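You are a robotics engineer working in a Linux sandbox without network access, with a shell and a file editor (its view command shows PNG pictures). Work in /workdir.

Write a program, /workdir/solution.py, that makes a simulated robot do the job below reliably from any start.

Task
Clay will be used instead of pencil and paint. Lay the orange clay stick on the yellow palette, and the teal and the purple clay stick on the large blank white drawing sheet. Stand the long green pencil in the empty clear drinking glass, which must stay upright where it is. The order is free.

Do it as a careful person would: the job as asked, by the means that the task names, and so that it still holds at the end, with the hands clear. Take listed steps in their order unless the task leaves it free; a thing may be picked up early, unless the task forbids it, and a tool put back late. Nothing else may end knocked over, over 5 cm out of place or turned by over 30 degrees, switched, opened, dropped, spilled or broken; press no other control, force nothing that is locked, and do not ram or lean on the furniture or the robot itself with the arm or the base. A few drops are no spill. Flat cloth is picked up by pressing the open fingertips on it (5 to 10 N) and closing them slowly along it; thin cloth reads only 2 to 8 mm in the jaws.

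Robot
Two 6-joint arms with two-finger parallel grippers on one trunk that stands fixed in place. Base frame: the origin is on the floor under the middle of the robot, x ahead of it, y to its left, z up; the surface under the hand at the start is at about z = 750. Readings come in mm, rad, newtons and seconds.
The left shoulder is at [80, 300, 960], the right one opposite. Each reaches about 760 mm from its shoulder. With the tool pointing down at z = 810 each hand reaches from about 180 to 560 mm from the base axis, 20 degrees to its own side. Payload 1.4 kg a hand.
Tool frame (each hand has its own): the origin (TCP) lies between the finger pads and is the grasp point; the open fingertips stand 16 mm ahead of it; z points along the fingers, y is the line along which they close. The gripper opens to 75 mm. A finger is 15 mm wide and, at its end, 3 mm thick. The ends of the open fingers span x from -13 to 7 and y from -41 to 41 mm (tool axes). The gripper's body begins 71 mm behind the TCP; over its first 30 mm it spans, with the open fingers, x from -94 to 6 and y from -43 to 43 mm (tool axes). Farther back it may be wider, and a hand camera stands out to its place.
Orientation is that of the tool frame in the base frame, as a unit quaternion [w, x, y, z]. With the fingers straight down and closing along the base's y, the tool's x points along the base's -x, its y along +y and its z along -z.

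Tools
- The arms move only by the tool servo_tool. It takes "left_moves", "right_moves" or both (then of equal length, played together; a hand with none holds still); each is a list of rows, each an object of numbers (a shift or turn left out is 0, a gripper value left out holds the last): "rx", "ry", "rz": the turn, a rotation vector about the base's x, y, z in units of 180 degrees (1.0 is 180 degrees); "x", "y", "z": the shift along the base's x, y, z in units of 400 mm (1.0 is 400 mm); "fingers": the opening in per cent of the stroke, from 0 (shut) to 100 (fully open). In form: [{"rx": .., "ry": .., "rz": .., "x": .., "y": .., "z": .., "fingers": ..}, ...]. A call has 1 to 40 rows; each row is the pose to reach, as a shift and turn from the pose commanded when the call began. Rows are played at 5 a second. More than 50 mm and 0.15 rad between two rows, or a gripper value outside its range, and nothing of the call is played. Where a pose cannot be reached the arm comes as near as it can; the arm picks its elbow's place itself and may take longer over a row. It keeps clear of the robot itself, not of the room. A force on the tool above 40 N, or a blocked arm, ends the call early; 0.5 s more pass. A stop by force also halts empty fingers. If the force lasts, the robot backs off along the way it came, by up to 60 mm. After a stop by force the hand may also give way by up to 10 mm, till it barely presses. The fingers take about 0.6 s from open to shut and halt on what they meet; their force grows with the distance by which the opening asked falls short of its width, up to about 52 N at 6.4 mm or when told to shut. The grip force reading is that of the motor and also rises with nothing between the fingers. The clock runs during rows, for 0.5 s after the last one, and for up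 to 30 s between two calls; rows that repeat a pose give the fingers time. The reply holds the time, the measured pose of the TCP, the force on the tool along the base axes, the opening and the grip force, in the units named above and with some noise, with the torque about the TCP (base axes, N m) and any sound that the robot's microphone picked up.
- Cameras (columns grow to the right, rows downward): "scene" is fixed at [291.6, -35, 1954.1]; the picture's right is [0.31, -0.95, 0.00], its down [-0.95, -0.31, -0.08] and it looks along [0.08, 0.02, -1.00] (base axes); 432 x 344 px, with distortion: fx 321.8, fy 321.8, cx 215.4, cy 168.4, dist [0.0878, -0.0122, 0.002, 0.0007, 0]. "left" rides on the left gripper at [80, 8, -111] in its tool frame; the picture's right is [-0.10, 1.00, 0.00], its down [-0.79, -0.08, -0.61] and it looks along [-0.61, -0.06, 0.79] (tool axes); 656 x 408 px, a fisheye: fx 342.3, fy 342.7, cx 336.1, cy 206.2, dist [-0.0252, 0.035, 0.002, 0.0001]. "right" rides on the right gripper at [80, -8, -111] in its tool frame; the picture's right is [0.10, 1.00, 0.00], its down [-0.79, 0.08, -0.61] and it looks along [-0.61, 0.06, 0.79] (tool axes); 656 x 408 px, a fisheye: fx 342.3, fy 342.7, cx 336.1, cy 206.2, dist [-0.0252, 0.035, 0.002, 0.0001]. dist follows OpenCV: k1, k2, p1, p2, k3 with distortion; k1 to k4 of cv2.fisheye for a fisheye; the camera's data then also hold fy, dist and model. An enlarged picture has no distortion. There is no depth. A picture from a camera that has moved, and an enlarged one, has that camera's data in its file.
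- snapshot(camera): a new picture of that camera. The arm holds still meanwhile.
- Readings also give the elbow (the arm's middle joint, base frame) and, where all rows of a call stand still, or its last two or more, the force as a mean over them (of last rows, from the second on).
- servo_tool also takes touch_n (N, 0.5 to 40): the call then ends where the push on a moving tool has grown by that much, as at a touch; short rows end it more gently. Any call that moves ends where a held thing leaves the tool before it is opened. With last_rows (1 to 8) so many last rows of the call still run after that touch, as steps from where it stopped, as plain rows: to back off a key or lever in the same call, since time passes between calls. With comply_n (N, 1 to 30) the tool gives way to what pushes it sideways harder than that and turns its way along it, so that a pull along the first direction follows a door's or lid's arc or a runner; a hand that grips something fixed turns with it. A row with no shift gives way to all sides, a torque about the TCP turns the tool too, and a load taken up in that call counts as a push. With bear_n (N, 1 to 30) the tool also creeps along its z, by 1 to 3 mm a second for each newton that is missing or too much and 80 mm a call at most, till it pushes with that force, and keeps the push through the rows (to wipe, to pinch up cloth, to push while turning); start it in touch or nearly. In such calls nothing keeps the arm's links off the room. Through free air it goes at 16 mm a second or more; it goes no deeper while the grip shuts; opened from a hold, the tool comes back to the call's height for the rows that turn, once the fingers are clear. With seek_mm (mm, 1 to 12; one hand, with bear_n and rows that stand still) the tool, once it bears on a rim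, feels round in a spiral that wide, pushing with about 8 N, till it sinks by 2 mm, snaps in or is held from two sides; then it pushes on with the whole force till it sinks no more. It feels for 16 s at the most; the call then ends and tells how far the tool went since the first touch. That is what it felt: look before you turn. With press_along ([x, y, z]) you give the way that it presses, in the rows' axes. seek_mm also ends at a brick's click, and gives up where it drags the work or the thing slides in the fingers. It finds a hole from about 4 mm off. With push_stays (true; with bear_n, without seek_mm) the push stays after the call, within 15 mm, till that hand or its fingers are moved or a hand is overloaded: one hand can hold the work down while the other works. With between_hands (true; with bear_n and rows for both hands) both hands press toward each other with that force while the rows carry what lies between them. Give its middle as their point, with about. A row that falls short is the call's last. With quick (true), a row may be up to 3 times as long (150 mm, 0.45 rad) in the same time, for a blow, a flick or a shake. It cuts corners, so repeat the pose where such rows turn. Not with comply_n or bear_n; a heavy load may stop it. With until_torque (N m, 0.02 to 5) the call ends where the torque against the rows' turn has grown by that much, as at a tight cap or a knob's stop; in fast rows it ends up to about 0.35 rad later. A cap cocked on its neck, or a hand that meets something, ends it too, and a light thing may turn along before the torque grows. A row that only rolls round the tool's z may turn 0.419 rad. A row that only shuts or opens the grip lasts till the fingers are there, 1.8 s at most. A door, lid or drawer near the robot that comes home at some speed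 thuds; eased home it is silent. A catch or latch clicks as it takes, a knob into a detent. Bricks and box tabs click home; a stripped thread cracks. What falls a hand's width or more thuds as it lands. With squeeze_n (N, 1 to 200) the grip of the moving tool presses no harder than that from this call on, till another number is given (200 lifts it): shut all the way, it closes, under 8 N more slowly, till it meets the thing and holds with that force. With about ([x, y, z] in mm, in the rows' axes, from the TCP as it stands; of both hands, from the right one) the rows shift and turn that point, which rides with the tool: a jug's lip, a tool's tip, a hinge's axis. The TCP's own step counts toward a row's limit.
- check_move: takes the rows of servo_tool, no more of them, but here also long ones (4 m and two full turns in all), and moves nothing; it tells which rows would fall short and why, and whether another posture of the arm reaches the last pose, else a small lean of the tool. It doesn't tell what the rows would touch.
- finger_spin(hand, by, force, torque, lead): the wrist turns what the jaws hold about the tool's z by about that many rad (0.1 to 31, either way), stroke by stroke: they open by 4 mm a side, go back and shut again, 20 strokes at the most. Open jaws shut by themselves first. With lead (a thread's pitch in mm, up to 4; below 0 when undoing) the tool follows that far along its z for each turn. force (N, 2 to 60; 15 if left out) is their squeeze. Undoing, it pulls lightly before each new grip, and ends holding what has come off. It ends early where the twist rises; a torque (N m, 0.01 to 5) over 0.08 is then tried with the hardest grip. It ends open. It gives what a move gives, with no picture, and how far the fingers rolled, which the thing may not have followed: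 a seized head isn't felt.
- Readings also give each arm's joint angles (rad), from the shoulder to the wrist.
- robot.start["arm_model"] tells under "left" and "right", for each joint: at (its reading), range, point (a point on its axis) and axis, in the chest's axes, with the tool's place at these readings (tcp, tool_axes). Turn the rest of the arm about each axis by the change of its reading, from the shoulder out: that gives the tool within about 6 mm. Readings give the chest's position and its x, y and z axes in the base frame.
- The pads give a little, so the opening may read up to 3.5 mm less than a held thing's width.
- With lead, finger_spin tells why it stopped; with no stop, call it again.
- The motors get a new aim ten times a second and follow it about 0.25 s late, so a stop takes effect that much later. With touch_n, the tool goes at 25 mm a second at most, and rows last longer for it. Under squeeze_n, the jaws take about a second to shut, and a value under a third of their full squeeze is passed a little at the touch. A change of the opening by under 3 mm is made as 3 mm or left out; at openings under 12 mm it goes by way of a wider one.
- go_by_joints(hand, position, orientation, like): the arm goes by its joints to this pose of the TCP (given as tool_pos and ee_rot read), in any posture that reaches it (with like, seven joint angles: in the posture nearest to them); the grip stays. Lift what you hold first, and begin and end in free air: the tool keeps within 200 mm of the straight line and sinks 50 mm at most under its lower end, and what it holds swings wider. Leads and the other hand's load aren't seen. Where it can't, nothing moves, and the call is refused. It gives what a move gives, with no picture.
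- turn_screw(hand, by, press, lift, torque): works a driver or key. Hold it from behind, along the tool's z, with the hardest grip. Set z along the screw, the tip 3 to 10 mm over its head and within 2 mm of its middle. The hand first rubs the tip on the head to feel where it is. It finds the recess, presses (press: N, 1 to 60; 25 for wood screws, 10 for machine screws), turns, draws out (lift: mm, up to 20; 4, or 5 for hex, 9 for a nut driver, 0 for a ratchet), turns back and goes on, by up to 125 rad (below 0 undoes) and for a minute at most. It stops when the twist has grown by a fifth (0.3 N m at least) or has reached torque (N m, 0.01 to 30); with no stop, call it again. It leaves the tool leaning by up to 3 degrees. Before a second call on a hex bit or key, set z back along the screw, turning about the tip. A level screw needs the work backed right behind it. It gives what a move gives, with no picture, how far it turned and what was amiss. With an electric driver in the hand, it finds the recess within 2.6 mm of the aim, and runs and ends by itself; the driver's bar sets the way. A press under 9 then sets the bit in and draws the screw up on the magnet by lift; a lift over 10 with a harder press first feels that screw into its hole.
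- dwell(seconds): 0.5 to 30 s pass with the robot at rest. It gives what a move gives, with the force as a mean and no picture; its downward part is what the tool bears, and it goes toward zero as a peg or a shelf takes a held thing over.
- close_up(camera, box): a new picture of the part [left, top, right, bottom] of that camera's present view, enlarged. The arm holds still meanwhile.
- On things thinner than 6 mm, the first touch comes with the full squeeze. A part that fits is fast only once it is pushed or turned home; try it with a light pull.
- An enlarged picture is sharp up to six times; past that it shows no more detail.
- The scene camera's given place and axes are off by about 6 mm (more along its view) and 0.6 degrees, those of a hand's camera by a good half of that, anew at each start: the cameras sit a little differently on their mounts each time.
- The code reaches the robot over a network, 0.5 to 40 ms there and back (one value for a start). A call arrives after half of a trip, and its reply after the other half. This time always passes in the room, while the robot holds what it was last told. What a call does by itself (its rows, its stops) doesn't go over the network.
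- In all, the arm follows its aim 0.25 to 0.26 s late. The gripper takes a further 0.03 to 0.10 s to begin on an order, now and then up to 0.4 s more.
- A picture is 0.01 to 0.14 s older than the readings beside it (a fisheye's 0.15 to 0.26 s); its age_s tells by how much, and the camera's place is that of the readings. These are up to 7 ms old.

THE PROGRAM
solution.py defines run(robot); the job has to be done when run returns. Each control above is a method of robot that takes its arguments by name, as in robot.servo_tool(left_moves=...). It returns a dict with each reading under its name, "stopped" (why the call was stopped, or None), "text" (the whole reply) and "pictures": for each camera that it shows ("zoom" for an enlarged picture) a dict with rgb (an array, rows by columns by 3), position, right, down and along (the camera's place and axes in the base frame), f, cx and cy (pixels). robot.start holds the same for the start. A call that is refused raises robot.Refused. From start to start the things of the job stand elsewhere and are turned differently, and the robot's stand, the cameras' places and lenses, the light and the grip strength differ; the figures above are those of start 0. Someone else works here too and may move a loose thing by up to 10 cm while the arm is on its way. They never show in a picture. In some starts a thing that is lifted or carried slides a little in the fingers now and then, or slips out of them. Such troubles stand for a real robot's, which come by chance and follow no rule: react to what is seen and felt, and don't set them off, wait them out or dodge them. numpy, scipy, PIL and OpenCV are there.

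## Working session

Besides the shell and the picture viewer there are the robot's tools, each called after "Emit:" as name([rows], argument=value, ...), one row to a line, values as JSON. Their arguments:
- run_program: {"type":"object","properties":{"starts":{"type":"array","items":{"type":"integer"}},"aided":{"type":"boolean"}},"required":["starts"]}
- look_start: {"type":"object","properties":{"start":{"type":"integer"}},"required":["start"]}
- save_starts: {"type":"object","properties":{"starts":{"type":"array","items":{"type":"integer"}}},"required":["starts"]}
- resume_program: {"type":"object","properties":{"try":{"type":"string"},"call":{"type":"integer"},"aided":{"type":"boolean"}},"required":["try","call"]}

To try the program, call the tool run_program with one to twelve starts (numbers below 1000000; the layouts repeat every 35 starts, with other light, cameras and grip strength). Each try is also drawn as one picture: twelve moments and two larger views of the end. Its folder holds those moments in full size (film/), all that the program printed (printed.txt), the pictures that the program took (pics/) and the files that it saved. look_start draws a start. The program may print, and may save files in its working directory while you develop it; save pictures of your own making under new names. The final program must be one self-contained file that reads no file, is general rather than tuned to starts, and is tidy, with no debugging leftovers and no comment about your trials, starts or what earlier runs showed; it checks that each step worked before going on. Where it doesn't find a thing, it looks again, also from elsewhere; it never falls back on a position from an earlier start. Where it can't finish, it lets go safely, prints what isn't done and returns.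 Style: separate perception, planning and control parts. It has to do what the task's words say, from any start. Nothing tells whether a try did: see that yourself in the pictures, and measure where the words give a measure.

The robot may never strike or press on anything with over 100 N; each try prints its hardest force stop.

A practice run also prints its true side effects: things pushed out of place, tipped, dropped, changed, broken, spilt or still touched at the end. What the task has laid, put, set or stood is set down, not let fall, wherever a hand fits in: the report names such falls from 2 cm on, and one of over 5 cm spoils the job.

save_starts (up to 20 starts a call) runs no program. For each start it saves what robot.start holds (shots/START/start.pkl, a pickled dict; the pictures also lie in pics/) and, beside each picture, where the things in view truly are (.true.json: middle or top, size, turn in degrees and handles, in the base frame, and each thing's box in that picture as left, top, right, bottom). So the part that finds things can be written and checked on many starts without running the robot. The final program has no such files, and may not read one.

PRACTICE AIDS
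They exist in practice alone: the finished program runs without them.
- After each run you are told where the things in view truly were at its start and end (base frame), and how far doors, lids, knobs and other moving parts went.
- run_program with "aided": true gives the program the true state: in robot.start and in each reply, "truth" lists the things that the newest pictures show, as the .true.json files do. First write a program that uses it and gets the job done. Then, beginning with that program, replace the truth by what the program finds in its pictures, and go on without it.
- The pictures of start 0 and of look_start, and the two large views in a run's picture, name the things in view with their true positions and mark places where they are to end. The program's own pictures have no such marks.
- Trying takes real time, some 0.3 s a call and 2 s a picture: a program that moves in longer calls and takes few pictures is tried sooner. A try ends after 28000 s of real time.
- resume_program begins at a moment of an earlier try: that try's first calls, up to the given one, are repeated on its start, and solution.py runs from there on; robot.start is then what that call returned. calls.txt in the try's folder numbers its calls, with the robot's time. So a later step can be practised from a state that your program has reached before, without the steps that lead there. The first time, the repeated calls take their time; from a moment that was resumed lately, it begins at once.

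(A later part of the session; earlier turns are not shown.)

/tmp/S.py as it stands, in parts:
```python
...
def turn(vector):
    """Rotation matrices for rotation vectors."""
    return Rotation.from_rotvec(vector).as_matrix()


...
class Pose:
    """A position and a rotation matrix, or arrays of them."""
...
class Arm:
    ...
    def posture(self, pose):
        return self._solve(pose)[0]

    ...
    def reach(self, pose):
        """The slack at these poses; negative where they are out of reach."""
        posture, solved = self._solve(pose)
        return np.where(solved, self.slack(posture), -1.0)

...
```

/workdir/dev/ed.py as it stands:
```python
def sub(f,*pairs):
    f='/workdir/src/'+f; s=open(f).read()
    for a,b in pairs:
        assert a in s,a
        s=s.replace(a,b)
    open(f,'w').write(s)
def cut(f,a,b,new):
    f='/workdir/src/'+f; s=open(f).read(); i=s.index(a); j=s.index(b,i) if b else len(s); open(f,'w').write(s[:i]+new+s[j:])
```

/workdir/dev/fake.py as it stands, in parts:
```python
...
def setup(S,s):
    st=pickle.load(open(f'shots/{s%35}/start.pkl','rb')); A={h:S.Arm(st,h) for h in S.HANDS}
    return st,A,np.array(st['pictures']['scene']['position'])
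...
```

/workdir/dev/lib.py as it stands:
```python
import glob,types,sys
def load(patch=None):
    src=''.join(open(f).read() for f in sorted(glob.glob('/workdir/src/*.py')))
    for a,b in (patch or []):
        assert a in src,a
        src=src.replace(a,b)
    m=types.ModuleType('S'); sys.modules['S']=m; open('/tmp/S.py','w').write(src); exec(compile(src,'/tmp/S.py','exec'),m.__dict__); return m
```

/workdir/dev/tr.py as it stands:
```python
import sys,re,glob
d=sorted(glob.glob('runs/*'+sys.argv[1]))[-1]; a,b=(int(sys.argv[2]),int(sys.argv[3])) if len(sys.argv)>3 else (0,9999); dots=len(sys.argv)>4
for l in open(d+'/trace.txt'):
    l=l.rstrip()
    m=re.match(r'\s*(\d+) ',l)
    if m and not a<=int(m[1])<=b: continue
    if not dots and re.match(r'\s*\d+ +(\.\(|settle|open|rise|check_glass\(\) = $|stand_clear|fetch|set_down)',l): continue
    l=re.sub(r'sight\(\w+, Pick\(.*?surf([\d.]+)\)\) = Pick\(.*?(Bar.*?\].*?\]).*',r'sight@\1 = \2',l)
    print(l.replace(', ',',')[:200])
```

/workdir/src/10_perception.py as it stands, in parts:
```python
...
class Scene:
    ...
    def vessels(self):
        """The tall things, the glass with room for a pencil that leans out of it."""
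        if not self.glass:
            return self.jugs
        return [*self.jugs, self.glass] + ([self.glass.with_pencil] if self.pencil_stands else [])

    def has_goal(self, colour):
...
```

Emit:
run_program(starts=[112,143,145,148,149,150,151,152,155,157])

```text
start 112: the program ran to its end; ended at 233 s after 223 calls; force stops 0; side effects: none; picture: runs/014_start112/film.png
truly, at the start (base frame, mm): clay stick middle [474.0, -205.0, 755.0]; paint palette middle [275.0, -358.0, 756.0], turned 77.0 degrees; clay stick middle [587.0, 21.0, 755.0]; drawing sheet middle [410.0, 99.0, 750.0], its own corners [[585.0, 147.0, 750.0], [423.0, 281.0, 750.0], [234.0, 52.0, 750.0], [396.0, -82.0, 750.0]], 100% lying open; clay stick middle [516.0, 276.0, 755.0]; pencil middle [494.0, -53.0, 753.0], turned -123.0 degrees; water glass middle [614.0, -122.0, 816.0], turned 15.0 degrees; mobile phone middle [305.0, -153.0, 754.0], turned 142.0 degrees; phone power button middle [273.0, -174.0, 754.0], slid to -0.0 (shut 0.0, open 1.0); water jug middle [589.0, -405.0, 815.0], turned 175.0 degrees; phone volume button middle [250.0, -155.0, 754.0], slid to -0.0 (shut 0.0, open 1.0); paint box middle [700.0, -269.0, 758.0], turned 47.0 degrees; modelling clay box middle [717.0, 231.0, 760.0], turned 140.0 degrees; clay tray middle [717.0, 230.0, 754.0], slid to -0.0 (shut 0.0, open 150.0); pale paper sheet middle [757.0, 141.0, 750.0], its own corners [[935.0, 105.0, 750.0], [850.0, 297.0, 750.0], [579.0, 176.0, 750.0], [664.0, -16.0, 750.0]], 100% lying open; clay box flap middle [778.0, 180.0, 759.0], turned to 0.0 degrees (shut 0.0, open 170.0)
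truly, at the end (base frame, mm): clay stick middle [295.0, -351.0, 767.0]; paint palette middle [274.0, -351.0, 756.0], turned 79.0 degrees; clay stick middle [399.0, 75.0, 755.0]; drawing sheet middle [404.0, 87.0, 750.0], its own corners [[577.0, 145.0, 750.0], [407.0, 269.0, 750.0], [232.0, 29.0, 750.0], [401.0, -95.0, 750.0]], 100% lying open; clay stick middle [438.0, 141.0, 755.0]; pencil middle [599.0, -118.0, 847.0], turned -178.0 degrees; water glass middle [614.0, -122.0, 816.0], turned 15.0 degrees; phone volume button middle [250.0, -155.0, 754.0], slid to -0.0 (shut 0.0, open 1.0); mobile phone middle [305.0, -153.0, 754.0], turned 142.0 degrees; water jug middle [589.0, -405.0, 815.0], turned 175.0 degrees
truly, parts that move: phone power button slides from 0 (shut) to 1 (open) mm: -0 at the start, -0 to -0 on the way, -0 at the end; phone volume button slides from 0 (shut) to 1 (open) mm: -0 at the start, -0 to -0 on the way, -0 at the end; clay tray slides from 0 (shut) to 150 (open) mm: -0 at the start, -0 to -0 on the way, -0 at the end; clay box flap turns from 0 (shut) to 170 (open) degrees: 0 at the start, 0 to 0 on the way, 0 at the end
calls 223 real 502s

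start 143: the program ran to its end; ended at 254 s after 210 calls; force stops 0; side effects: none; picture: runs/014_start143/film.png
truly, at the start (base frame, mm): clay stick middle [474.0, -205.0, 755.0]; paint palette middle [310.0, -369.0, 756.0], turned -130.0 degrees; clay stick middle [587.0, 21.0, 755.0]; drawing sheet middle [410.0, 99.0, 750.0], its own corners [[585.0, 147.0, 750.0], [423.0, 281.0, 750.0], [234.0, 52.0, 750.0], [396.0, -82.0, 750.0]], 100% lying open; clay stick middle [516.0, 276.0, 755.0]; pencil middle [460.0, -35.0, 753.0], turned 40.0 degrees; water glass middle [629.0, -127.0, 816.0], turned 35.0 degrees; mobile phone middle [305.0, -153.0, 754.0], turned 142.0 degrees; phone power button middle [273.0, -174.0, 754.0], slid to -0.0 (shut 0.0, open 1.0); water jug middle [589.0, -405.0, 815.0], turned 175.0 degrees; phone volume button middle [250.0, -155.0, 754.0], slid to -0.0 (shut 0.0, open 1.0); paint box middle [700.0, -269.0, 758.0], turned 47.0 degrees; modelling clay box middle [717.0, 231.0, 760.0], turned 140.0 degrees; clay tray middle [717.0, 230.0, 754.0], slid to -0.0 (shut 0.0, open 150.0); clay stick middle [774.0, 240.0, 758.0]; pale paper sheet middle [757.0, 141.0, 750.0], its own corners [[935.0, 105.0, 750.0], [850.0, 297.0, 750.0], [579.0, 176.0, 750.0], [664.0, -16.0, 750.0]], 100% lying open
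truly, at the end (base frame, mm): clay stick middle [295.0, -356.0, 767.0]; paint palette middle [311.0, -367.0, 756.0], turned -130.0 degrees; clay stick middle [412.0, 85.0, 755.0]; drawing sheet middle [418.0, 100.0, 750.0], its own corners [[594.0, 146.0, 750.0], [433.0, 281.0, 750.0], [242.0, 54.0, 750.0], [402.0, -82.0, 750.0]], 100% lying open; clay stick middle [459.0, 149.0, 755.0]; pencil middle [618.0, -116.0, 847.0], turned -41.0 degrees; water glass middle [629.0, -127.0, 816.0], turned 35.0 degrees; mobile phone middle [305.0, -153.0, 754.0], turned 142.0 degrees; water jug middle [589.0, -405.0, 815.0], turned 175.0 degrees
truly, parts that move: phone power button slides from 0 (shut) to 1 (open) mm: -0 at the start, -0 to -0 on the way, -0 at the end; phone volume button slides from 0 (shut) to 1 (open) mm: -0 at the start, -0 to -0 on the way, -0 at the end; clay tray slides from 0 (shut) to 150 (open) mm: -0 at the start, -0 to -0 on the way, -0 at the end; clay box flap turns from 0 (shut) to 170 (open) degrees: 0 at the start, 0 to 0 on the way, 0 at the end
calls 210 real 539s

start 145: the program ran to its end; ended at 244 s after 211 calls; force stops 0; side effects: none; picture: runs/014_start145/film.png
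truly, at the start (base frame, mm): clay stick middle [474.0, -205.0, 755.0]; paint palette middle [273.0, -347.0, 756.0], turned -113.0 degrees; clay stick middle [587.0, 21.0, 755.0]; drawing sheet middle [410.0, 99.0, 750.0], its own corners [[585.0, 147.0, 750.0], [423.0, 281.0, 750.0], [234.0, 52.0, 750.0], [396.0, -82.0, 750.0]], 100% lying open; clay stick middle [516.0, 276.0, 755.0]; pencil middle [528.0, -87.0, 753.0], turned 51.0 degrees; water glass middle [561.0, -202.0, 816.0], turned 160.0 degrees; mobile phone middle [305.0, -153.0, 754.0], turned 142.0 degrees; water jug middle [589.0, -405.0, 815.0], turned 175.0 degrees; phone power button middle [273.0, -174.0, 754.0], slid to -0.0 (shut 0.0, open 1.0); phone volume button middle [250.0, -155.0, 754.0], slid to -0.0 (shut 0.0, open 1.0); paint box middle [700.0, -269.0, 758.0], turned 47.0 degrees; modelling clay box middle [717.0, 231.0, 760.0], turned 140.0 degrees; clay tray middle [717.0, 230.0, 754.0], slid to -0.0 (shut 0.0, open 150.0); pale paper sheet middle [757.0, 141.0, 750.0], its own corners [[935.0, 105.0, 750.0], [850.0, 297.0, 750.0], [579.0, 176.0, 750.0], [664.0, -16.0, 750.0]], 100% lying open; clay box flap middle [778.0, 180.0, 759.0], turned to 0.0 degrees (shut 0.0, open 170.0)
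truly, at the end (base frame, mm): clay stick middle [259.0, -340.0, 767.0]; paint palette middle [273.0, -347.0, 756.0], turned -113.0 degrees; clay stick middle [424.0, 98.0, 755.0]; drawing sheet middle [422.0, 102.0, 750.0], its own corners [[598.0, 149.0, 750.0], [436.0, 283.0, 750.0], [247.0, 54.0, 750.0], [409.0, -80.0, 750.0]], 100% lying open; clay stick middle [476.0, 165.0, 755.0]; pencil middle [561.0, -183.0, 848.0], turned -77.0 degrees; water glass middle [561.0, -202.0, 816.0], turned 160.0 degrees; mobile phone middle [305.0, -153.0, 754.0], turned 142.0 degrees; water jug middle [589.0, -405.0, 815.0], turned 175.0 degrees
truly, parts that move: phone power button slides from 0 (shut) to 1 (open) mm: -0 at the start, -0 to -0 on the way, -0 at the end; phone volume button slides from 0 (shut) to 1 (open) mm: -0 at the start, -0 to -0 on the way, -0 at the end; clay tray slides from 0 (shut) to 150 (open) mm: -0 at the start, -0 to -0 on the way, -0 at the end; clay box flap turns from 0 (shut) to 170 (open) degrees: 0 at the start, 0 to 0 on the way, 0 at the end
calls 211 real 507s

start 148: the program ran to its end; ended at 231 s after 198 calls; force stops 0; side effects: none; picture: runs/014_start148/film.png
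truly, at the start (base frame, mm): clay stick middle [439.0, -241.0, 755.0]; paint palette middle [290.0, -366.0, 756.0], turned 28.0 degrees; clay stick middle [552.0, -14.0, 755.0]; drawing sheet middle [374.0, 64.0, 750.0], its own corners [[550.0, 112.0, 750.0], [388.0, 245.0, 750.0], [199.0, 16.0, 750.0], [361.0, -117.0, 750.0]], 100% lying open; clay stick middle [481.0, 240.0, 755.0]; pencil middle [414.0, -81.0, 753.0], turned 44.0 degrees; water glass middle [516.0, -206.0, 816.0], turned 79.0 degrees; mobile phone middle [269.0, -189.0, 754.0], turned 142.0 degrees; water jug middle [554.0, -440.0, 815.0], turned 175.0 degrees; phone power button middle [238.0, -209.0, 754.0], slid to -0.0 (shut 0.0, open 1.0); phone volume button middle [215.0, -190.0, 754.0], slid to -0.0 (shut 0.0, open 1.0); paint box middle [665.0, -304.0, 758.0], turned 47.0 degrees; modelling clay box middle [681.0, 195.0, 760.0], turned 140.0 degrees; clay tray middle [682.0, 195.0, 754.0], slid to -0.0 (shut 0.0, open 150.0); clay box flap middle [743.0, 144.0, 759.0], turned to 0.0 degrees (shut 0.0, open 170.0); pale paper sheet middle [722.0, 105.0, 750.0], its own corners [[900.0, 70.0, 750.0], [815.0, 262.0, 750.0], [543.0, 141.0, 750.0], [629.0, -51.0, 750.0]], 100% lying open
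truly, at the end (base frame, mm): clay stick middle [279.0, -392.0, 767.0]; paint palette middle [288.0, -368.0, 756.0], turned 28.0 degrees; clay stick middle [368.0, 55.0, 755.0]; drawing sheet middle [370.0, 53.0, 750.0], its own corners [[541.0, 116.0, 750.0], [368.0, 235.0, 750.0], [200.0, -10.0, 750.0], [373.0, -129.0, 750.0]], 100% lying open; clay stick middle [411.0, 111.0, 755.0]; pencil middle [507.0, -220.0, 847.0], turned 54.0 degrees; water glass middle [516.0, -206.0, 816.0], turned 79.0 degrees; phone power button middle [238.0, -209.0, 754.0], slid to -0.0 (shut 0.0, open 1.0); phone volume button middle [215.0, -190.0, 754.0], slid to -0.0 (shut 0.0, open 1.0); mobile phone middle [269.0, -189.0, 754.0], turned 142.0 degrees; water jug middle [554.0, -440.0, 815.0], turned 175.0 degrees
truly, parts that move: phone power button slides from 0 (shut) to 1 (open) mm: -0 at the start, -0 to -0 on the way, -0 at the end; phone volume button slides from 0 (shut) to 1 (open) mm: -0 at the start, -0 to -0 on the way, -0 at the end; clay tray slides from 0 (shut) to 150 (open) mm: -0 at the start, -0 to -0 on the way, -0 at the end; clay box flap turns from 0 (shut) to 170 (open) degrees: 0 at the start, 0 to 0 on the way, 0 at the end
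Looking again, as the hand did not arrive.
calls 198 real 512s

start 149: the program ran to its end; ended at 224 s after 199 calls; force stops 0; side effects: none; picture: runs/014_start149/film.png
truly, at the start (base frame, mm): clay stick middle [509.0, -170.0, 755.0]; paint palette middle [370.0, -309.0, 756.0], turned -119.0 degrees; clay stick middle [622.0, 57.0, 755.0]; drawing sheet middle [445.0, 135.0, 750.0], its own corners [[621.0, 182.0, 750.0], [459.0, 316.0, 750.0], [270.0, 87.0, 750.0], [431.0, -47.0, 750.0]], 100% lying open; clay stick middle [552.0, 311.0, 755.0]; pencil middle [494.0, -59.0, 753.0], turned -145.0 degrees; water glass middle [604.0, -85.0, 816.0], turned 78.0 degrees; phone power button middle [309.0, -138.0, 754.0], slid to -0.0 (shut 0.0, open 1.0); mobile phone middle [340.0, -118.0, 754.0], turned 142.0 degrees; water jug middle [624.0, -370.0, 815.0], turned 175.0 degrees; phone volume button middle [285.0, -120.0, 754.0], slid to -0.0 (shut 0.0, open 1.0); paint box middle [736.0, -234.0, 758.0], turned 47.0 degrees; modelling clay box middle [752.0, 266.0, 760.0], turned 140.0 degrees; clay tray middle [752.0, 266.0, 754.0], slid to -0.0 (shut 0.0, open 150.0); pale paper sheet middle [792.0, 176.0, 750.0], its own corners [[971.0, 140.0, 750.0], [885.0, 332.0, 750.0], [614.0, 212.0, 750.0], [699.0, 20.0, 750.0]], 100% lying open; clay box flap middle [813.0, 215.0, 759.0], turned to 0.0 degrees (shut 0.0, open 170.0)
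truly, at the end (base frame, mm): clay stick middle [372.0, -298.0, 767.0]; paint palette middle [371.0, -308.0, 756.0], turned -119.0 degrees; clay stick middle [441.0, 137.0, 755.0]; drawing sheet middle [440.0, 124.0, 750.0], its own corners [[613.0, 180.0, 750.0], [445.0, 305.0, 750.0], [267.0, 68.0, 750.0], [435.0, -58.0, 750.0]], 100% lying open; clay stick middle [484.0, 186.0, 755.0]; pencil middle [605.0, -67.0, 848.0], turned 84.0 degrees; water glass middle [604.0, -85.0, 816.0], turned 77.0 degrees; mobile phone middle [340.0, -118.0, 754.0], turned 142.0 degrees; water jug middle [624.0, -370.0, 815.0], turned 175.0 degrees
truly, parts that move: phone power button slides from 0 (shut) to 1 (open) mm: -0 at the start, -0 to -0 on the way, -0 at the end; phone volume button slides from 0 (shut) to 1 (open) mm: -0 at the start, -0 to -0 on the way, -0 at the end; clay tray slides from 0 (shut) to 150 (open) mm: -0 at the start, -0 to -0 on the way, -0 at the end; clay box flap turns from 0 (shut) to 170 (open) degrees: 0 at the start, 0 to 0 on the way, 0 at the end
calls 199 real 481s

start 150: the program ran to its end; ended at 223 s after 205 calls; force stops 0; side effects: none; picture: runs/014_start150/film.png
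truly, at the start (base frame, mm): clay stick middle [509.0, -170.0, 755.0]; paint palette middle [337.0, -311.0, 756.0], turned 30.0 degrees; clay stick middle [622.0, 57.0, 755.0]; drawing sheet middle [445.0, 135.0, 750.0], its own corners [[621.0, 182.0, 750.0], [459.0, 316.0, 750.0], [270.0, 87.0, 750.0], [431.0, -47.0, 750.0]], 100% lying open; clay stick middle [552.0, 311.0, 755.0]; pencil middle [532.0, -21.0, 753.0], turned 61.0 degrees; water glass middle [595.0, -160.0, 816.0], turned -164.0 degrees; phone power button middle [309.0, -138.0, 754.0], slid to -0.0 (shut 0.0, open 1.0); mobile phone middle [340.0, -118.0, 754.0], turned 142.0 degrees; water jug middle [624.0, -370.0, 815.0], turned 175.0 degrees; phone volume button middle [285.0, -120.0, 754.0], slid to -0.0 (shut 0.0, open 1.0); modelling clay box middle [752.0, 266.0, 760.0], turned 140.0 degrees; paint box middle [736.0, -234.0, 758.0], turned 47.0 degrees; clay tray middle [752.0, 266.0, 754.0], slid to -0.0 (shut 0.0, open 150.0); pale paper sheet middle [792.0, 176.0, 750.0], its own corners [[971.0, 140.0, 750.0], [885.0, 332.0, 750.0], [614.0, 212.0, 750.0], [699.0, 20.0, 750.0]], 100% lying open; clay box flap middle [813.0, 215.0, 759.0], turned to 0.0 degrees (shut 0.0, open 170.0)
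truly, at the end (base frame, mm): clay stick middle [325.0, -331.0, 767.0]; paint palette middle [336.0, -311.0, 756.0], turned 30.0 degrees; clay stick middle [445.0, 132.0, 755.0]; drawing sheet middle [450.0, 142.0, 750.0], its own corners [[625.0, 190.0, 750.0], [462.0, 323.0, 750.0], [274.0, 93.0, 750.0], [437.0, -40.0, 750.0]], 100% lying open; clay stick middle [492.0, 199.0, 755.0]; pencil middle [588.0, -171.0, 846.0], turned 50.0 degrees; water glass middle [595.0, -160.0, 816.0], turned -164.0 degrees; mobile phone middle [340.0, -118.0, 754.0], turned 142.0 degrees; water jug middle [624.0, -370.0, 815.0], turned 175.0 degrees
truly, parts that move: phone power button slides from 0 (shut) to 1 (open) mm: -0 at the start, -0 to -0 on the way, -0 at the end; phone volume button slides from 0 (shut) to 1 (open) mm: -0 at the start, -0 to -0 on the way, -0 at the end; clay tray slides from 0 (shut) to 150 (open) mm: -0 at the start, -0 to -0 on the way, -0 at the end; clay box flap turns from 0 (shut) to 170 (open) degrees: 0 at the start, 0 to 0 on the way, 0 at the end
calls 205 real 493s

start 151: the program ran to its end; ended at 272 s after 258 calls; force stops 0; side effects: none; picture: runs/014_start151/film.png
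truly, at the start (base frame, mm): clay stick middle [474.0, -205.0, 755.0]; paint palette middle [300.0, -372.0, 756.0], turned -121.0 degrees; clay stick middle [587.0, 21.0, 755.0]; drawing sheet middle [410.0, 99.0, 750.0], its own corners [[585.0, 147.0, 750.0], [423.0, 281.0, 750.0], [234.0, 52.0, 750.0], [396.0, -82.0, 750.0]], 100% lying open; clay stick middle [516.0, 276.0, 755.0]; pencil middle [518.0, -57.0, 753.0], turned -153.0 degrees; water glass middle [580.0, -134.0, 816.0], turned 134.0 degrees; mobile phone middle [305.0, -153.0, 754.0], turned 142.0 degrees; phone power button middle [273.0, -174.0, 754.0], slid to -0.0 (shut 0.0, open 1.0); water jug middle [589.0, -405.0, 815.0], turned 175.0 degrees; phone volume button middle [250.0, -155.0, 754.0], slid to -0.0 (shut 0.0, open 1.0); paint box middle [700.0, -269.0, 758.0], turned 47.0 degrees; modelling clay box middle [717.0, 231.0, 760.0], turned 140.0 degrees; pale paper sheet middle [757.0, 141.0, 750.0], its own corners [[935.0, 105.0, 750.0], [850.0, 297.0, 750.0], [579.0, 176.0, 750.0], [664.0, -16.0, 750.0]], 100% lying open; clay box flap middle [778.0, 180.0, 759.0], turned to 0.0 degrees (shut 0.0, open 170.0); art brush middle [803.0, -293.0, 755.0], turned 47.0 degrees
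truly, at the end (base frame, mm): clay stick middle [268.0, -358.0, 767.0]; paint palette middle [294.0, -371.0, 756.0], turned -121.0 degrees; clay stick middle [406.0, 96.0, 755.0]; drawing sheet middle [403.0, 94.0, 750.0], its own corners [[578.0, 144.0, 750.0], [415.0, 276.0, 750.0], [229.0, 44.0, 750.0], [392.0, -87.0, 750.0]], 100% lying open; clay stick middle [443.0, 136.0, 755.0]; pencil middle [582.0, -118.0, 848.0], turned 94.0 degrees; water glass middle [580.0, -134.0, 816.0], turned 133.0 degrees; mobile phone middle [305.0, -153.0, 754.0], turned 142.0 degrees
truly, parts that move: phone power button slides from 0 (shut) to 1 (open) mm: -0 at the start, -0 to -0 on the way, -0 at the end; phone volume button slides from 0 (shut) to 1 (open) mm: -0 at the start, -0 to -0 on the way, -0 at the end; clay box flap turns from 0 (shut) to 170 (open) degrees: 0 at the start, 0 to 0 on the way, 0 at the end; clay tray slides from 0 (shut) to 150 (open) mm: -0 at the start, -0 to -0 on the way, -0 at the end
Looking again, as a move was stopped: stopped in row 7 (right hand): the held thing left the tool; the commanded pose is now the measured one.
calls 258 real 522s

start 152: the program ran to its end; ended at 228 s after 207 calls; force stops 0; side effects: none; picture: runs/014_start152/film.png
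truly, at the start (base frame, mm): clay stick middle [439.0, -241.0, 755.0]; paint palette middle [330.0, -350.0, 756.0], turned -57.0 degrees; clay stick middle [552.0, -14.0, 755.0]; drawing sheet middle [374.0, 64.0, 750.0], its own corners [[550.0, 112.0, 750.0], [388.0, 245.0, 750.0], [199.0, 16.0, 750.0], [361.0, -117.0, 750.0]], 100% lying open; clay stick middle [481.0, 240.0, 755.0]; pencil middle [431.0, -131.0, 753.0], turned -140.0 degrees; water glass middle [547.0, -247.0, 816.0], turned 154.0 degrees; water jug middle [554.0, -440.0, 815.0], turned 175.0 degrees; mobile phone middle [269.0, -189.0, 754.0], turned 142.0 degrees; phone power button middle [238.0, -209.0, 754.0], slid to -0.0 (shut 0.0, open 1.0); phone volume button middle [215.0, -190.0, 754.0], slid to -0.0 (shut 0.0, open 1.0); paint box middle [665.0, -304.0, 758.0], turned 47.0 degrees; modelling clay box middle [681.0, 195.0, 760.0], turned 140.0 degrees; clay tray middle [682.0, 195.0, 754.0], slid to -0.0 (shut 0.0, open 150.0); clay box flap middle [743.0, 144.0, 759.0], turned to 0.0 degrees (shut 0.0, open 170.0); art brush middle [767.0, -329.0, 755.0], turned 47.0 degrees
truly, at the end (base frame, mm): clay stick middle [330.0, -351.0, 767.0]; paint palette middle [334.0, -349.0, 756.0], turned -57.0 degrees; clay stick middle [365.0, 43.0, 755.0]; drawing sheet middle [369.0, 52.0, 750.0], its own corners [[542.0, 111.0, 750.0], [372.0, 234.0, 750.0], [197.0, -6.0, 750.0], [367.0, -130.0, 750.0]], 100% lying open; clay stick middle [405.0, 109.0, 755.0]; pencil middle [555.0, -232.0, 848.0], turned 61.0 degrees; water glass middle [547.0, -247.0, 816.0], turned 154.0 degrees; mobile phone middle [269.0, -189.0, 754.0], turned 142.0 degrees; water jug middle [554.0, -440.0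, 815.0], turned 175.0 degrees
truly, parts that move: phone power button slides from 0 (shut) to 1 (open) mm: -0 at the start, -0 to -0 on the way, -0 at the end; phone volume button slides from 0 (shut) to 1 (open) mm: -0 at the start, -0 to -0 on the way, -0 at the end; clay tray slides from 0 (shut) to 150 (open) mm: -0 at the start, -0 to -0 on the way, -0 at the end; clay box flap turns from 0 (shut) to 170 (open) degrees: 0 at the start, 0 to 0 on the way, 0 at the end
calls 207 real 466s

start 155: the program ran to its end; ended at 236 s after 219 calls; force stops 0; side effects: none; picture: runs/014_start155/film.png
truly, at the start (base frame, mm): clay stick middle [474.0, -205.0, 755.0]; paint palette middle [301.0, -334.0, 756.0], turned -120.0 degrees; clay stick middle [587.0, 21.0, 755.0]; drawing sheet middle [410.0, 99.0, 750.0], its own corners [[585.0, 147.0, 750.0], [423.0, 281.0, 750.0], [234.0, 52.0, 750.0], [396.0, -82.0, 750.0]], 100% lying open; clay stick middle [516.0, 276.0, 755.0]; pencil middle [476.0, -45.0, 753.0], turned -140.0 degrees; water glass middle [600.0, -185.0, 816.0], turned 89.0 degrees; water jug middle [589.0, -405.0, 815.0], turned 175.0 degrees; mobile phone middle [305.0, -153.0, 754.0], turned 142.0 degrees; phone power button middle [273.0, -174.0, 754.0], slid to -0.0 (shut 0.0, open 1.0); phone volume button middle [250.0, -155.0, 754.0], slid to -0.0 (shut 0.0, open 1.0); paint box middle [700.0, -269.0, 758.0], turned 47.0 degrees; modelling clay box middle [717.0, 231.0, 760.0], turned 140.0 degrees; pale paper sheet middle [757.0, 141.0, 750.0], its own corners [[935.0, 105.0, 750.0], [850.0, 297.0, 750.0], [579.0, 176.0, 750.0], [664.0, -16.0, 750.0]], 100% lying open; clay box flap middle [778.0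, 180.0, 759.0], turned to 0.0 degrees (shut 0.0, open 170.0); art brush middle [803.0, -293.0, 755.0], turned 47.0 degrees
truly, at the end (base frame, mm): clay stick middle [292.0, -326.0, 767.0]; paint palette middle [304.0, -336.0, 756.0], turned -120.0 degrees; clay stick middle [396.0, 59.0, 755.0]; drawing sheet middle [409.0, 79.0, 750.0], its own corners [[577.0, 147.0, 750.0], [401.0, 261.0, 750.0], [240.0, 12.0, 750.0], [416.0, -102.0, 750.0]], 100% lying open; clay stick middle [455.0, 146.0, 755.0]; pencil middle [602.0, -202.0, 848.0], turned -95.0 degrees; water glass middle [600.0, -185.0, 816.0], turned 90.0 degrees; phone volume button middle [250.0, -155.0, 754.0], slid to -0.0 (shut 0.0, open 1.0); mobile phone middle [305.0, -153.0, 754.0], turned 142.0 degrees; water jug middle [589.0, -405.0, 815.0], turned 175.0 degrees
truly, parts that move: phone power button slides from 0 (shut) to 1 (open) mm: -0 at the start, -0 to -0 on the way, -0 at the end; phone volume button slides from 0 (shut) to 1 (open) mm: -0 at the start, -0 to -0 on the way, -0 at the end; clay box flap turns from 0 (shut) to 170 (open) degrees: 0 at the start, 0 to 0 on the way, 0 at the end; clay tray slides from 0 (shut) to 150 (open) mm: -0 at the start, -0 to -0 on the way, -0 at the end
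(self.planner(hand).way_to_park(hand.pose, points, hand.outline))
                ~~~~~~~~~~~~^^^^^^
  File "solution.py", line 1457, in planner
    return Planner(hand.arm, other.balls(HAND_HULL), self.eyes.overview.position, self.scene)
  File "solution.py", line 1067, in __init__
    self.vessels, self.landmarks = [MAST, *scene.vessels()], scene.landmarks()
                                           ~~~~~~~~~~~~~^^
  File "solution.py", line 726, in vessels
    return [*self.jugs, self.glass] + [self.glass.with_pencil] * self.pencil_stands
                                      ~~~~~~~~~~~~~~~~~~~~~~~~~^~~~~~~~~~~~~~~~~~~~
TypeError: can't multiply sequence by non-int of type 'numpy.bool'

calls 219 real 554s

start 157: the program ran to its end; ended at 266 s after 242 calls; force stops 0; side effects: none; picture: runs/014_start157/film.png
truly, at the start (base frame, mm): clay stick middle [509.0, -170.0, 755.0]; paint palette middle [308.0, -333.0, 756.0], turned -62.0 degrees; clay stick middle [622.0, 57.0, 755.0]; drawing sheet middle [445.0, 135.0, 750.0], its own corners [[621.0, 182.0, 750.0], [459.0, 316.0, 750.0], [270.0, 87.0, 750.0], [431.0, -47.0, 750.0]], 100% lying open; clay stick middle [552.0, 311.0, 755.0]; pencil middle [518.0, -47.0, 753.0], turned -170.0 degrees; water glass middle [604.0, -140.0, 816.0], turned 7.0 degrees; phone power button middle [309.0, -138.0, 754.0], slid to -0.0 (shut 0.0, open 1.0); mobile phone middle [340.0, -118.0, 754.0], turned 142.0 degrees; water jug middle [624.0, -370.0, 815.0], turned 175.0 degrees; phone volume button middle [285.0, -120.0, 754.0], slid to -0.0 (shut 0.0, open 1.0); paint box middle [736.0, -234.0, 758.0], turned 47.0 degrees; modelling clay box middle [752.0, 266.0, 760.0], turned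 140.0 degrees; pale paper sheet middle [792.0, 176.0, 750.0], its own corners [[971.0, 140.0, 750.0], [885.0, 332.0, 750.0], [614.0, 212.0, 750.0], [699.0, 20.0, 750.0]], 100% lying open; clay box flap middle [813.0, 215.0, 759.0], turned to 0.0 degrees (shut 0.0, open 170.0)
truly, at the end (base frame, mm): clay stick middle [305.0, -326.0, 767.0]; paint palette middle [308.0, -333.0, 756.0], turned -62.0 degrees; clay stick middle [433.0, 126.0, 755.0]; drawing sheet middle [448.0, 137.0, 750.0], its own corners [[624.0, 182.0, 750.0], [464.0, 319.0, 750.0], [271.0, 93.0, 750.0], [431.0, -44.0, 750.0]], 100% lying open; clay stick middle [493.0, 184.0, 755.0]; pencil middle [589.0, -142.0, 847.0], turned -171.0 degrees; water glass middle [604.0, -140.0, 816.0], turned 7.0 degrees; mobile phone middle [340.0, -118.0, 754.0], turned 142.0 degrees
truly, parts that move: phone power button slides from 0 (shut) to 1 (open) mm: -0 at the start, -0 to -0 on the way, -0 at the end; phone volume button slides from 0 (shut) to 1 (open) mm: -0 at the start, -0 to -0 on the way, -0 at the end; clay box flap turns from 0 (shut) to 170 (open) degrees: 0 at the start, 0 to 0 on the way, 0 at the end; clay tray slides from 0 (shut) to 150 (open) mm: -0 at the start, -0 to -0 on the way, -0 at the end
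calls 242 real 501s
```

```bash
cd /workdir && python - <<'E'
import sys; sys.path.insert(0,'dev')
from ed import *
sub('10_perception.py',('''        if not self.glass:
            return self.jugs
        return [*self.jugs, self.glass] + [self.glass.with_pencil] * self.pencil_stands
''','''        if not self.glass:
            return self.jugs
        return [*self.jugs, self.glass] + ([self.glass.with_pencil] if self.pencil_stands else [])
'''))
E
python dev/tr.py 014_start155 | grep "stands=\|choose" | cut -c1-170; echo; python dev/tr.py 014_start148 | grep -n -B6 -A3 "did not arrive" | cut -c1-170 | head -30;  echo; python dev/tr.py 014_start151 | grep -B8 -A6 "!! a move" | cut -c1-170 | head -40
```

```text
 23  =  or[475.0,-207.0] te[588.0,17.0] pu[520.0,270.0] gr[479.0,-46.0] pa[290.0,-321.0] sh[412.0,96.0] V[600.0,-187.5] V[575.4,-414.1] stands=False
 23 choose() = Pick(purple,left,cost0.6,c89,Bar[520.2,270.1,755.0][0.77,-0.64,-0.0],s0 p12 r0 y0 m13 surf750.0)
 70  =  or[465.0,-200.0] te[579.0,24.0] pu[455.0,159.0] gr[469.0,-38.0] pa[283.0,-313.0] sh[399.0,98.0] V[590.0,-180.0] V[565.8,-406.5] stands=False
 70 choose() = Pick(orange,right,cost2.8,c64,Bar[465.4,-200.0,755.0][-0.76,0.65,0.0],s0 p-24 r0 y-14 m13 surf750.0)
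116  =  or[298.0,-335.0] te[590.0,12.0] pu[466.0,147.0] gr[480.0,-51.0] pa[293.0,-326.0] sh[412.0,86.0] V[601.2,-192.5] V[576.8,-418.6] stands=False
116 choose() = Pick(teal,left,cost4.8,c79,Bar[589.8,12.3,755.0][0.76,-0.65,-0.0],s-15 p32 r0 y14 m13 surf750.0)
157  =  or[287.0,-329.0] te[388.0,64.0] pu[450.0,149.0] gr[470.0,-45.0] pa[285.0,-321.0] sh[401.0,87.0] V[590.0,-187.5] V[566.3,-413.3] stands=False
157 choose() = Pick(green,left,cost40.4,c78,Bar[469.5,-45.4,755.0][-0.77,-0.63,-0.0],s62 p0 r7 y0 m13 surf750.0)
219  =  or[297.0,-329.0] te[399.0,57.0] pu[459.0,144.0] pa[292.0,-320.0] sh[410.0,79.0] V[600.0,-186.2] V[575.7,-412.5] stands=True

80-176    find_end(Bar[490.6,-222.3,997.6][0.34,0.15,-0.93]) = [516.3,-209.7,928.3]
81-176    =  Bar[-51.8,-3.4,51.7][-0.82,-0.05,0.56] low [522.6,-206.7,911.1] V[523.0,-203.7]
82-176   = Ins(az38 lean[0. 0.] swing0 tilt[ 10. -20.])
83-178  touch_down(P[515.2,-192.8,924.5]tilt56,2.0,16.2)
84-188   = -5.4
85-191 survey()
86:192   !! the hand did not arrive
87:192  !! the hand did not arrive
88-192 survey()
89-198  =  or[284.0,-397.0] te[374.0,59.0] pu[417.0,115.0] pa[296.0,-389.0] sh[375.0,60.0] V[523.8,-203.8] V[542.7,-445.7] stands=True
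90-198 wind_up()

179   = 2.9
179  sight@750.3 = Bar[524.6,-49.1,752.3][0.87,0.49,0.0]
180  recalibrate([1.3,6.4,-2.7]) =
180  grip(Bar[-45.3,0.0,55.3][-0.77,0.0,0.64]) =  gap 6.2 F 36.0
184 stand_pencil(right)
184  aim_pencil(right)
184   check_glass() =
185   travel(right,P[520.2,-119.2,1079.7]tilt65,P[547.5,-108.0,1087.6]tilt60,P[520.5,-163.4,1076.1]tilt57,P[523.9,-188.1,1069.4]tilt46)
186     !! a move was stopped: stopped in row 7 (right hand): the held thing left the tool; the commanded pose is now the measured one
186    !! a move was stopped: stopped in row 7 (right hand): the held thing left the tool; the commanded pose is now the measured one
186   !! a move was stopped: stopped in row 7 (right hand): the held thing left the tool; the commanded pose is now the measured one
186  !! a move was stopped: stopped in row 7 (right hand): the held thing left the tool; the commanded pose is now the measured one
187 survey()
195  =  or[271.0,-351.0] te[413.0,102.0] pu[451.0,141.0] gr[454.0,-89.0] pa[284.0,-348.0] sh[411.0,99.0] V[585.0,-128.8] V[575.6,-402.0] stands=False
195 choose() = Pick(green,right,cost42.0,c79,Bar[454.0,-88.5,755.0][0.89,0.46,0.0],s-62 p40 r0 y0 m13 surf750.0)
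196  travel(right,P[350.9,-141.5,832.4]tilt40)
198   = 0
198  sight@750.0 = Bar[447.1,-93.0,753.6][0.88,0.48,0.0]
```

```bash
cd /workdir && python dev/tr.py 014_start157 | grep "choose\|!!\|touch_down\|  = -\?[0-9]\|sight@\|grip(" | cut -c1-150 | head -60
```

```text
 17 choose() = Pick(purple,left,cost0.6,c62,Bar[540.4,327.2,755.0][0.76,-0.65,-0.0],s0 p12 r0 y0 m13 surf750.0)
 19   = 0
 19  sight@750.0 = Bar[535.3,318.5,751.3][0.78,-0.63,0.0]
 24  sight@746.3 = Bar[541.0,313.3,749.6][0.79,-0.62,0.0]
 25  touch_down(P[536.9,316.5,761.7]tilt12,4.5,25.0)
 33   = 3.3
 33  sight@747.9 = Bar[543.4,312.1,750.6][0.78,-0.62,0.0]
 38  grip(Bar[-5.2,0.0,13.5][-0.98,0.0,0.21]) =  gap 18.0 F 5.5
 43   = 0
 45   touch_down(P[481.1,193.8,767.1]tilt12,2.0,3.0)
 52    = -3.3
 64 choose() = Pick(teal,left,cost3.0,c79,Bar[613.1,56.8,755.0][0.76,-0.65,-0.0],s-20 p32 r0 y0 m13 surf750.0)
 66   = 0
 66  sight@750.0 = Bar[603.6,76.2,749.7][0.78,-0.62,0.0]
 77   = 0
 77  sight@750.0 = Bar[601.4,78.3,749.8][0.79,-0.62,0.0]
 81  sight@744.8 = Bar[610.7,69.9,742.8][0.79,-0.61,0.0]
 82  touch_down(P[588.2,87.2,755.1]tilt32,4.5,25.0)
 91   = 0.5
 91  sight@738.3 = Bar[622.7,56.6,739.3][0.79,-0.61,0.0]
 96  sight@734.3 = Bar[618.0,59.0,739.5][0.8,-0.6,0.0]
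 97  touch_down(P[595.4,76.1,751.8]tilt32,4.5,25.0)
104   = 6.3
104  sight@740.8 = Bar[615.3,60.7,743.6][0.8,-0.6,0.0]
109  grip(Bar[-15.6,0.0,24.2][-0.85,0.0,0.53]) =  gap 17.7 F 4.5
114   = 0
116   touch_down(P[411.5,151.3,767.3]tilt32,2.0,3.0)
123    = -4.6
134 choose() = Pick(orange,right,cost3.6,c42,Bar[501.5,-166.1,755.0][-0.76,0.64,0.0],s8 p-24 r0 y-14 m13 surf750.0)
136   = 0
136  sight@750.0 = Bar[508.9,-178.5,753.3][-0.75,0.66,0.0]
140  sight@748.3 = Bar[506.8,-177.9,751.6][-0.75,0.66,0.0]
141  touch_down(P[499.9,-171.2,766.5]tilt24,4.5,25.0)
149   = -0.2
149  sight@746.4 = Bar[507.5,-175.5,753.4][-0.75,0.66,0.0]
154  grip(Bar[1.3,0.0,16.9][0.91,0.0,0.41]) =  gap 18.3 F 7.0
158   = 0
160   touch_down(P[304.3,-323.6,781.9]tilt24,2.0,3.0)
168    = -0.7
189 choose() = Pick(green,right,cost41.3,c75,Bar[518.6,-53.4,755.0][0.98,0.18,0.0],s-62 p32 r0 y0 m13 surf750.0)
191   = 0
191  sight@750.0 = Bar[515.2,-45.1,752.9][0.98,0.17,0.0]
196  sight@749.4 = Bar[520.3,-46.6,753.0][0.99,0.16,0.0]
197  touch_down(P[451.4,-58.1,766.7]tilt32,4.5,25.0)
205   = -0.6
205  sight@748.8 = Bar[521.6,-44.3,753.0][0.99,0.17,0.0]
206  grip(Bar[-51.2,0.0,48.3][-0.85,0.0,0.53]) =  gap 6.7 F 36.9
213    = 0
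219  touch_down(P[586.5,-137.4,919.6]tilt59,2.0,12.6)
230   = -7.7
```

```bash
cd /workdir && python dev/tr.py 014_start148 187 198 d | cut -c1-190; echo; python dev/tr.py 014_start155 40 60 d | cut -c1-150 | grep -A30 "set_down" | head -22;  python dev/tr.py 014_start155 135 152 d | cut -c1-150 | grep -A30 "set_down" | head -22
```

```text
187   .(P[515.8,-193.0,921.9]tilt56,8.0) =  err[0.0,-0.1,-2.5] at z919.4 F[1.2,1.8,1.9] gap 6.7
188   = -5.4
188  open(50.0) =  gap 49.9
189  .(P[471.3,-132.0,933.0]tilt56,8.0) =  err[-0.3,-2.8,-1.6] at z931.4 F[-2.5,-6.7,-1.6] gap 49.9
191 survey()
191  stand_clear(arr(212,3))
191   .(path->P[200.5,-456.1,985.0]tilt0) =  err[-47.2,154.4,-29.6] at z955.4 F[4.1,4.4,2.6] gap 49.9
192   !! the hand did not arrive
192  !! the hand did not arrive
192 survey()
192  stand_clear(arr(212,3))
192   .(path->P[200.5,-456.1,985.0]tilt0) =  err[-7.8,1.4,-2.3] at z982.7 F[0.5,1.7,-1.0] gap 49.9
198  =  or[284.0,-397.0] te[374.0,59.0] pu[417.0,115.0] pa[296.0,-389.0] sh[375.0,60.0] V[523.8,-203.8] V[542.7,-445.7] stands=True
198 wind_up()
198  stand_clear(arr(6,3)) =

 50  set_down(left,P[453.7,164.4,767.1]tilt12)
 50   touch_down(P[453.7,164.4,767.1]tilt12,2.0,3.0)
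 50    settle(P[453.7,164.4,777.1]tilt12,3.5)
 50     .(P[453.7,164.4,777.1]tilt12,8.0) =  err[3.4,-0.6,12.1] at z789.2 F[-1.0,0.7,2.1] gap 18.9
 51     .(P[453.7,164.4,777.1]tilt12,8.0) =  err[-2.3,1.0,-2.0] at z775.1 F[-2.7,1.7,0.6] gap 18.9
 52    .(P[452.5,164.9,772.1]tilt12,8.0) =  err[-2.3,1.6,-0.6] at z771.5 F[-6.9,1.7,1.5] gap 18.9
 53    .(P[451.9,165.4,768.5]tilt11,8.0) =  err[0.2,-0.5,0.0] at z768.5 F[-7.3,3.0,2.3] gap 18.9
 54    .(P[452.9,164.6,765.5]tilt11,8.0) =  err[0.2,-0.1,2.9] at z768.4 F[-4.1,1.7,2.3] gap 18.9
 55    .(P[453.1,164.5,765.4]tilt11,8.0) =  err[0.0,0.0,2.7] at z768.1 F[-3.9,2.1,5.1] gap 18.9
 56    .(P[453.1,164.5,773.7]tilt11,8.0) =  err[0.0,0.0,-5.0] at z768.7 F[-4.2,2.1,1.1] gap 18.9
 57    = 1.0
 57   open(33.9) =  gap 33.6
 58   settle(P[453.0,165.5,808.8]tilt11,7)
 58    .(P[453.0,165.5,808.8]tilt11,8.0) =  err[-3.1,0.2,-11.5] at z797.3 F[-0.3,1.1,-2.6] gap 33.9
 59    .(P[453.0,165.5,808.8]tilt11,8.0) =  err[1.4,-1.3,0.3] at z809.1 F[-0.4,0.0,-1.2] gap 33.9
 60 survey()
 60  stand_clear(arr(247,3))
 60   .(path->P[209.9,299.9,985.0]tilt0) =  err[3.6,-3.0,6.2] at z991.2 F[4.1,0.4,1.0] gap 33.9
Traceback (most recent call last):
  File "solution.py",line 1836,in run
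    try: _run(_Proxy(robot))
         ~~~~^^^^^^^^^^^^^^^
138  set_down(left,P[370.0,80.1,767.3]tilt32)
138   touch_down(P[370.0,80.1,767.3]tilt32,2.0,3.0)
138    settle(P[370.0,80.1,777.3]tilt32,3.5)
138     .(P[370.0,80.1,777.3]tilt32,8.0) =  err[3.0,-1.5,7.3] at z784.6 F[0.7,0.2,1.7] gap 18.0
139     .(P[370.0,80.1,777.3]tilt32,8.0) =  err[-1.0,1.1,-0.7] at z776.6 F[-1.6,2.0,1.1] gap 18.0
140    .(P[369.5,80.6,773.6]tilt32,8.0) =  err[-1.2,1.5,-0.7] at z772.9 F[-0.5,0.3,3.4] gap 18.0
141    .(P[369.2,81.1,769.9]tilt32,8.0) =  err[0.0,-0.3,1.8] at z771.7 F[-3.1,2.9,3.6] gap 18.0
142    .(P[369.2,80.8,768.7]tilt32,8.0) =  err[1.6,-1.3,3.0] at z771.7 F[-2.8,2.6,4.1] gap 18.0
143    .(P[370.8,79.5,768.7]tilt32,8.0) =  err[2.6,-1.6,2.9] at z771.6 F[-4.0,3.0,5.4] gap 18.0
144    .(P[373.4,77.9,779.3]tilt33,8.0) =  err[-0.1,0.3,-7.2] at z772.1 F[-0.5,-0.1,-0.8] gap 18.0
145    = 4.3
145   open(33.0) =  gap 33.0
146   settle(P[373.4,78.6,812.3]tilt33,7)
146    .(P[373.4,78.6,812.3]tilt33,8.0) =  err[-6.2,4.3,-8.1] at z804.2 F[1.5,-2.1,-3.4] gap 33.0
147    .(P[373.4,78.6,812.3]tilt33,8.0) =  err[-2.4,0.6,-1.1] at z811.2 F[-0.9,-0.3,-2.4] gap 33.0
148 survey()
148  stand_clear(arr(231,3))
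148   .(path->P[269.9,299.9,985.0]tilt0) =  err[2.7,-5.3,5.1] at z990.1 F[-3.2,-1.4,-2.2] gap 33.0
Traceback (most recent call last):
  File "solution.py",line 1836,in run
    try: _run(_Proxy(robot))
         ~~~~^^^^^^^^^^^^^^^
```

```bash
cd /workdir && python - <<'E'
import pickle,numpy as np
L=pickle.load(open('runs/014_start148/log.pkl','rb'))
for i in (190,191,192):
    n,k,c=L[i]; print(i,n,{a:len(b) if isinstance(b,list) else b for a,b in k.items()}); 
    if n=='servo_tool':
        print(c['text'][:700]); print(c['right_joint angles'],c['t'])
import sys; sys.path.insert(0,'dev')
import lib,fake
S=lib.load()
n,k,c=L[191]; c0=L[189][2]
w,x,y,z=c0['right_ee_rot']; P0=S.Pose(np.array(c0['right_tool_pos']),S.Rotation.from_quat([x,y,z,w]).as_matrix())
rows=k['right_moves']; 
P=S.Pose(P0.p+400*np.array([[r['x'],r['y'],r['z']] for r in rows]),S.turn(np.pi*np.array([[r['rx'],r['ry'],r['rz']] for r in rows]))@P0.R)
st,A,cam=fake.setup(S,148%35); a=A['right']
np.set_printoptions(precision=2,suppress=True,linewidth=150)
print(c0['right_joint angles'])
for p,q,r in list(zip(P.p,a.posture(P),a.reach(P)))[::2]: print(np.round(p),q,round(r,2))
E
```

```text
190 snapshot {'camera': 'right'}
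191 servo_tool {'right_moves': 32}
t: 227.3
left_tool_pos: [214.3, 295.5, 988.1]
left_ee_rot: [0.008, 0.003, 1.0, 0.001]
left_wrist_force: [0.7, -0.1, -0.5]
left_torque: [-0.01, -0.02, 0.06]
left_finger_gap: 32.7
left_gripper_force: 0.0
left_joint angles: [0.026, -0.297, 0.0, 2.042, 1.381, 1.573, 0.021]
left_elbow: [3.0, 301.0, 1212.1]
right_tool_pos: [153.3, -301.7, 955.4]
right_ee_rot: [-0.113, -0.291, 0.931, -0.191]
right_wrist_force: [4.1, 4.4, 2.6]
right_torque: [-0.68, 1.15, -0.45]
right_finger_gap: 49.9
right_gripper_force: 0.1
right_joint angles: [0.557, -0.278, 0.0, 2.297, 1.449, 1.881, 0.002]
right_elbow: [16.0, -328.0, 1214.0]
right hand out of reach, approached as far as the arm can: row 17 (row 17: the arm would 
[0.557, -0.278, 0.0, 2.297, 1.449, 1.881, 0.002] 227.3
192 servo_tool {'right_moves': 16}
t: 231.2
left_tool_pos: [214.3, 295.5, 988.1]
left_ee_rot: [0.008, 0.003, 1.0, 0.001]
left_wrist_force: [0.3, -0.4, 0.5]
left_torque: [0.0, -0.03, -0.01]
left_finger_gap: 32.7
left_gripper_force: 0.0
left_joint angles: [0.026, -0.297, 0.0, 2.042, 1.381, 1.573, 0.021]
left_elbow: [3.0, 301.0, 1212.1]
right_tool_pos: [192.7, -454.7, 982.7]
right_ee_rot: [-0.013, 0.409, 0.912, 0.007]
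right_wrist_force: [0.5, 1.7, -1.0]
right_torque: [-0.06, 0.07, 0.01]
right_finger_gap: 49.9
right_gripper_force: 0.0
right_joint angles: [-0.859, -0.065, 0.0, 1.883, 1.354, 1.571, -0.016]
right_elbow: [61.9, -302.1, 1223.0]
right joints allow a turn about the tool's z of: [2.269, -2.094]
chest position: [-0.0, 0.0
[-0.859, -0.065, 0.0, 1.883, 1.354, 1.571, -0.016] 231.2
[0.754, 0.792, 0.0, 1.358, 1.189, 2.529, -1.405]
[ 444. -146.  933.] [ 0.77 -0.83  1.18 -0.08 -0.91 -1.25] 0.28
[ 391. -167.  937.] [ 0.8  -0.93  1.32  0.01 -0.81 -0.98] 0.2
[ 340. -188.  940.] [ 0.83 -1.05  1.46  0.05 -0.7  -0.75] 0.16
[ 294. -209.  943.] [ 0.84 -1.18  1.6   0.07 -0.6  -0.55] 0.14
[ 252. -230.  947.] [ 0.84 -1.31  1.73  0.08 -0.51 -0.38] 0.13
[ 216. -250.  950.] [ 0.81 -1.45  1.85  0.09 -0.43 -0.23] 0.11
[ 186. -270.  954.] [ 0.76 -1.6   1.94  0.11 -0.37 -0.11] 0.1
[ 163. -290.  957.] [ 0.66 -1.74  2.02  0.13 -0.33 -0.03] 0.08
[ 147. -310.  960.] [ 0.51 -1.87  2.06  0.15 -0.31 -0.01] 0.06
[ 138. -330.  963.] [ 0.29 -1.97  2.08  0.15 -0.3  -0.05] 0.05
[ 135. -350.  967.] [ 0.04 -2.03  2.06  0.14 -0.29 -0.13] 0.07
[ 138. -369.  970.] [-0.22 -2.02  2.02  0.1  -0.25 -0.21] 0.11
[ 146. -388.  973.] [-0.43 -1.97  1.96  0.06 -0.2  -0.24] 0.14
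[ 158. -408.  977.] [-0.59 -1.88  1.88  0.03 -0.15 -0.22] 0.17
[ 174. -427.  980.] [-0.71 -1.78  1.78  0.02 -0.09 -0.15] 0.19
[ 191. -446.  983.] [-0.8  -1.69  1.68  0.01 -0.03 -0.06] 0.2
```

```bash
cd /workdir && python - <<'E'
import pickle,glob,re
for f in sorted(glob.glob('runs/*/log.pkl')):
    for i,(n,k,c) in enumerate(pickle.load(open(f,'rb'))):
        m=re.search(r'.*(out of reach|as far as|would).*',c.get('text',''))
        if m: print(f[5:-8],i,m[0][:330])
E
```

```text
Traceback (most recent call last):
  File "<stdin>", line 3, in <module>
ValueError: not enough values to unpack (expected 3, got 2)
```

```bash
cd /workdir && python - <<'E'
import pickle,glob,re
for f in sorted(glob.glob('runs/*/log.pkl')):
    for i,e in enumerate(pickle.load(open(f,'rb'))):
        c=e[-1]
        m=isinstance(c,dict) and re.search(r'.*(out of reach|as far as|would).*',c.get('text',''))
        if m: print(f[5:-8],i,m[0][:330])
E
```

```text
014_start148 191 right hand out of reach, approached as far as the arm can: row 17 (row 17: the arm would meet the robot's body; short by 4.0 mm and 0.035 rad)
```

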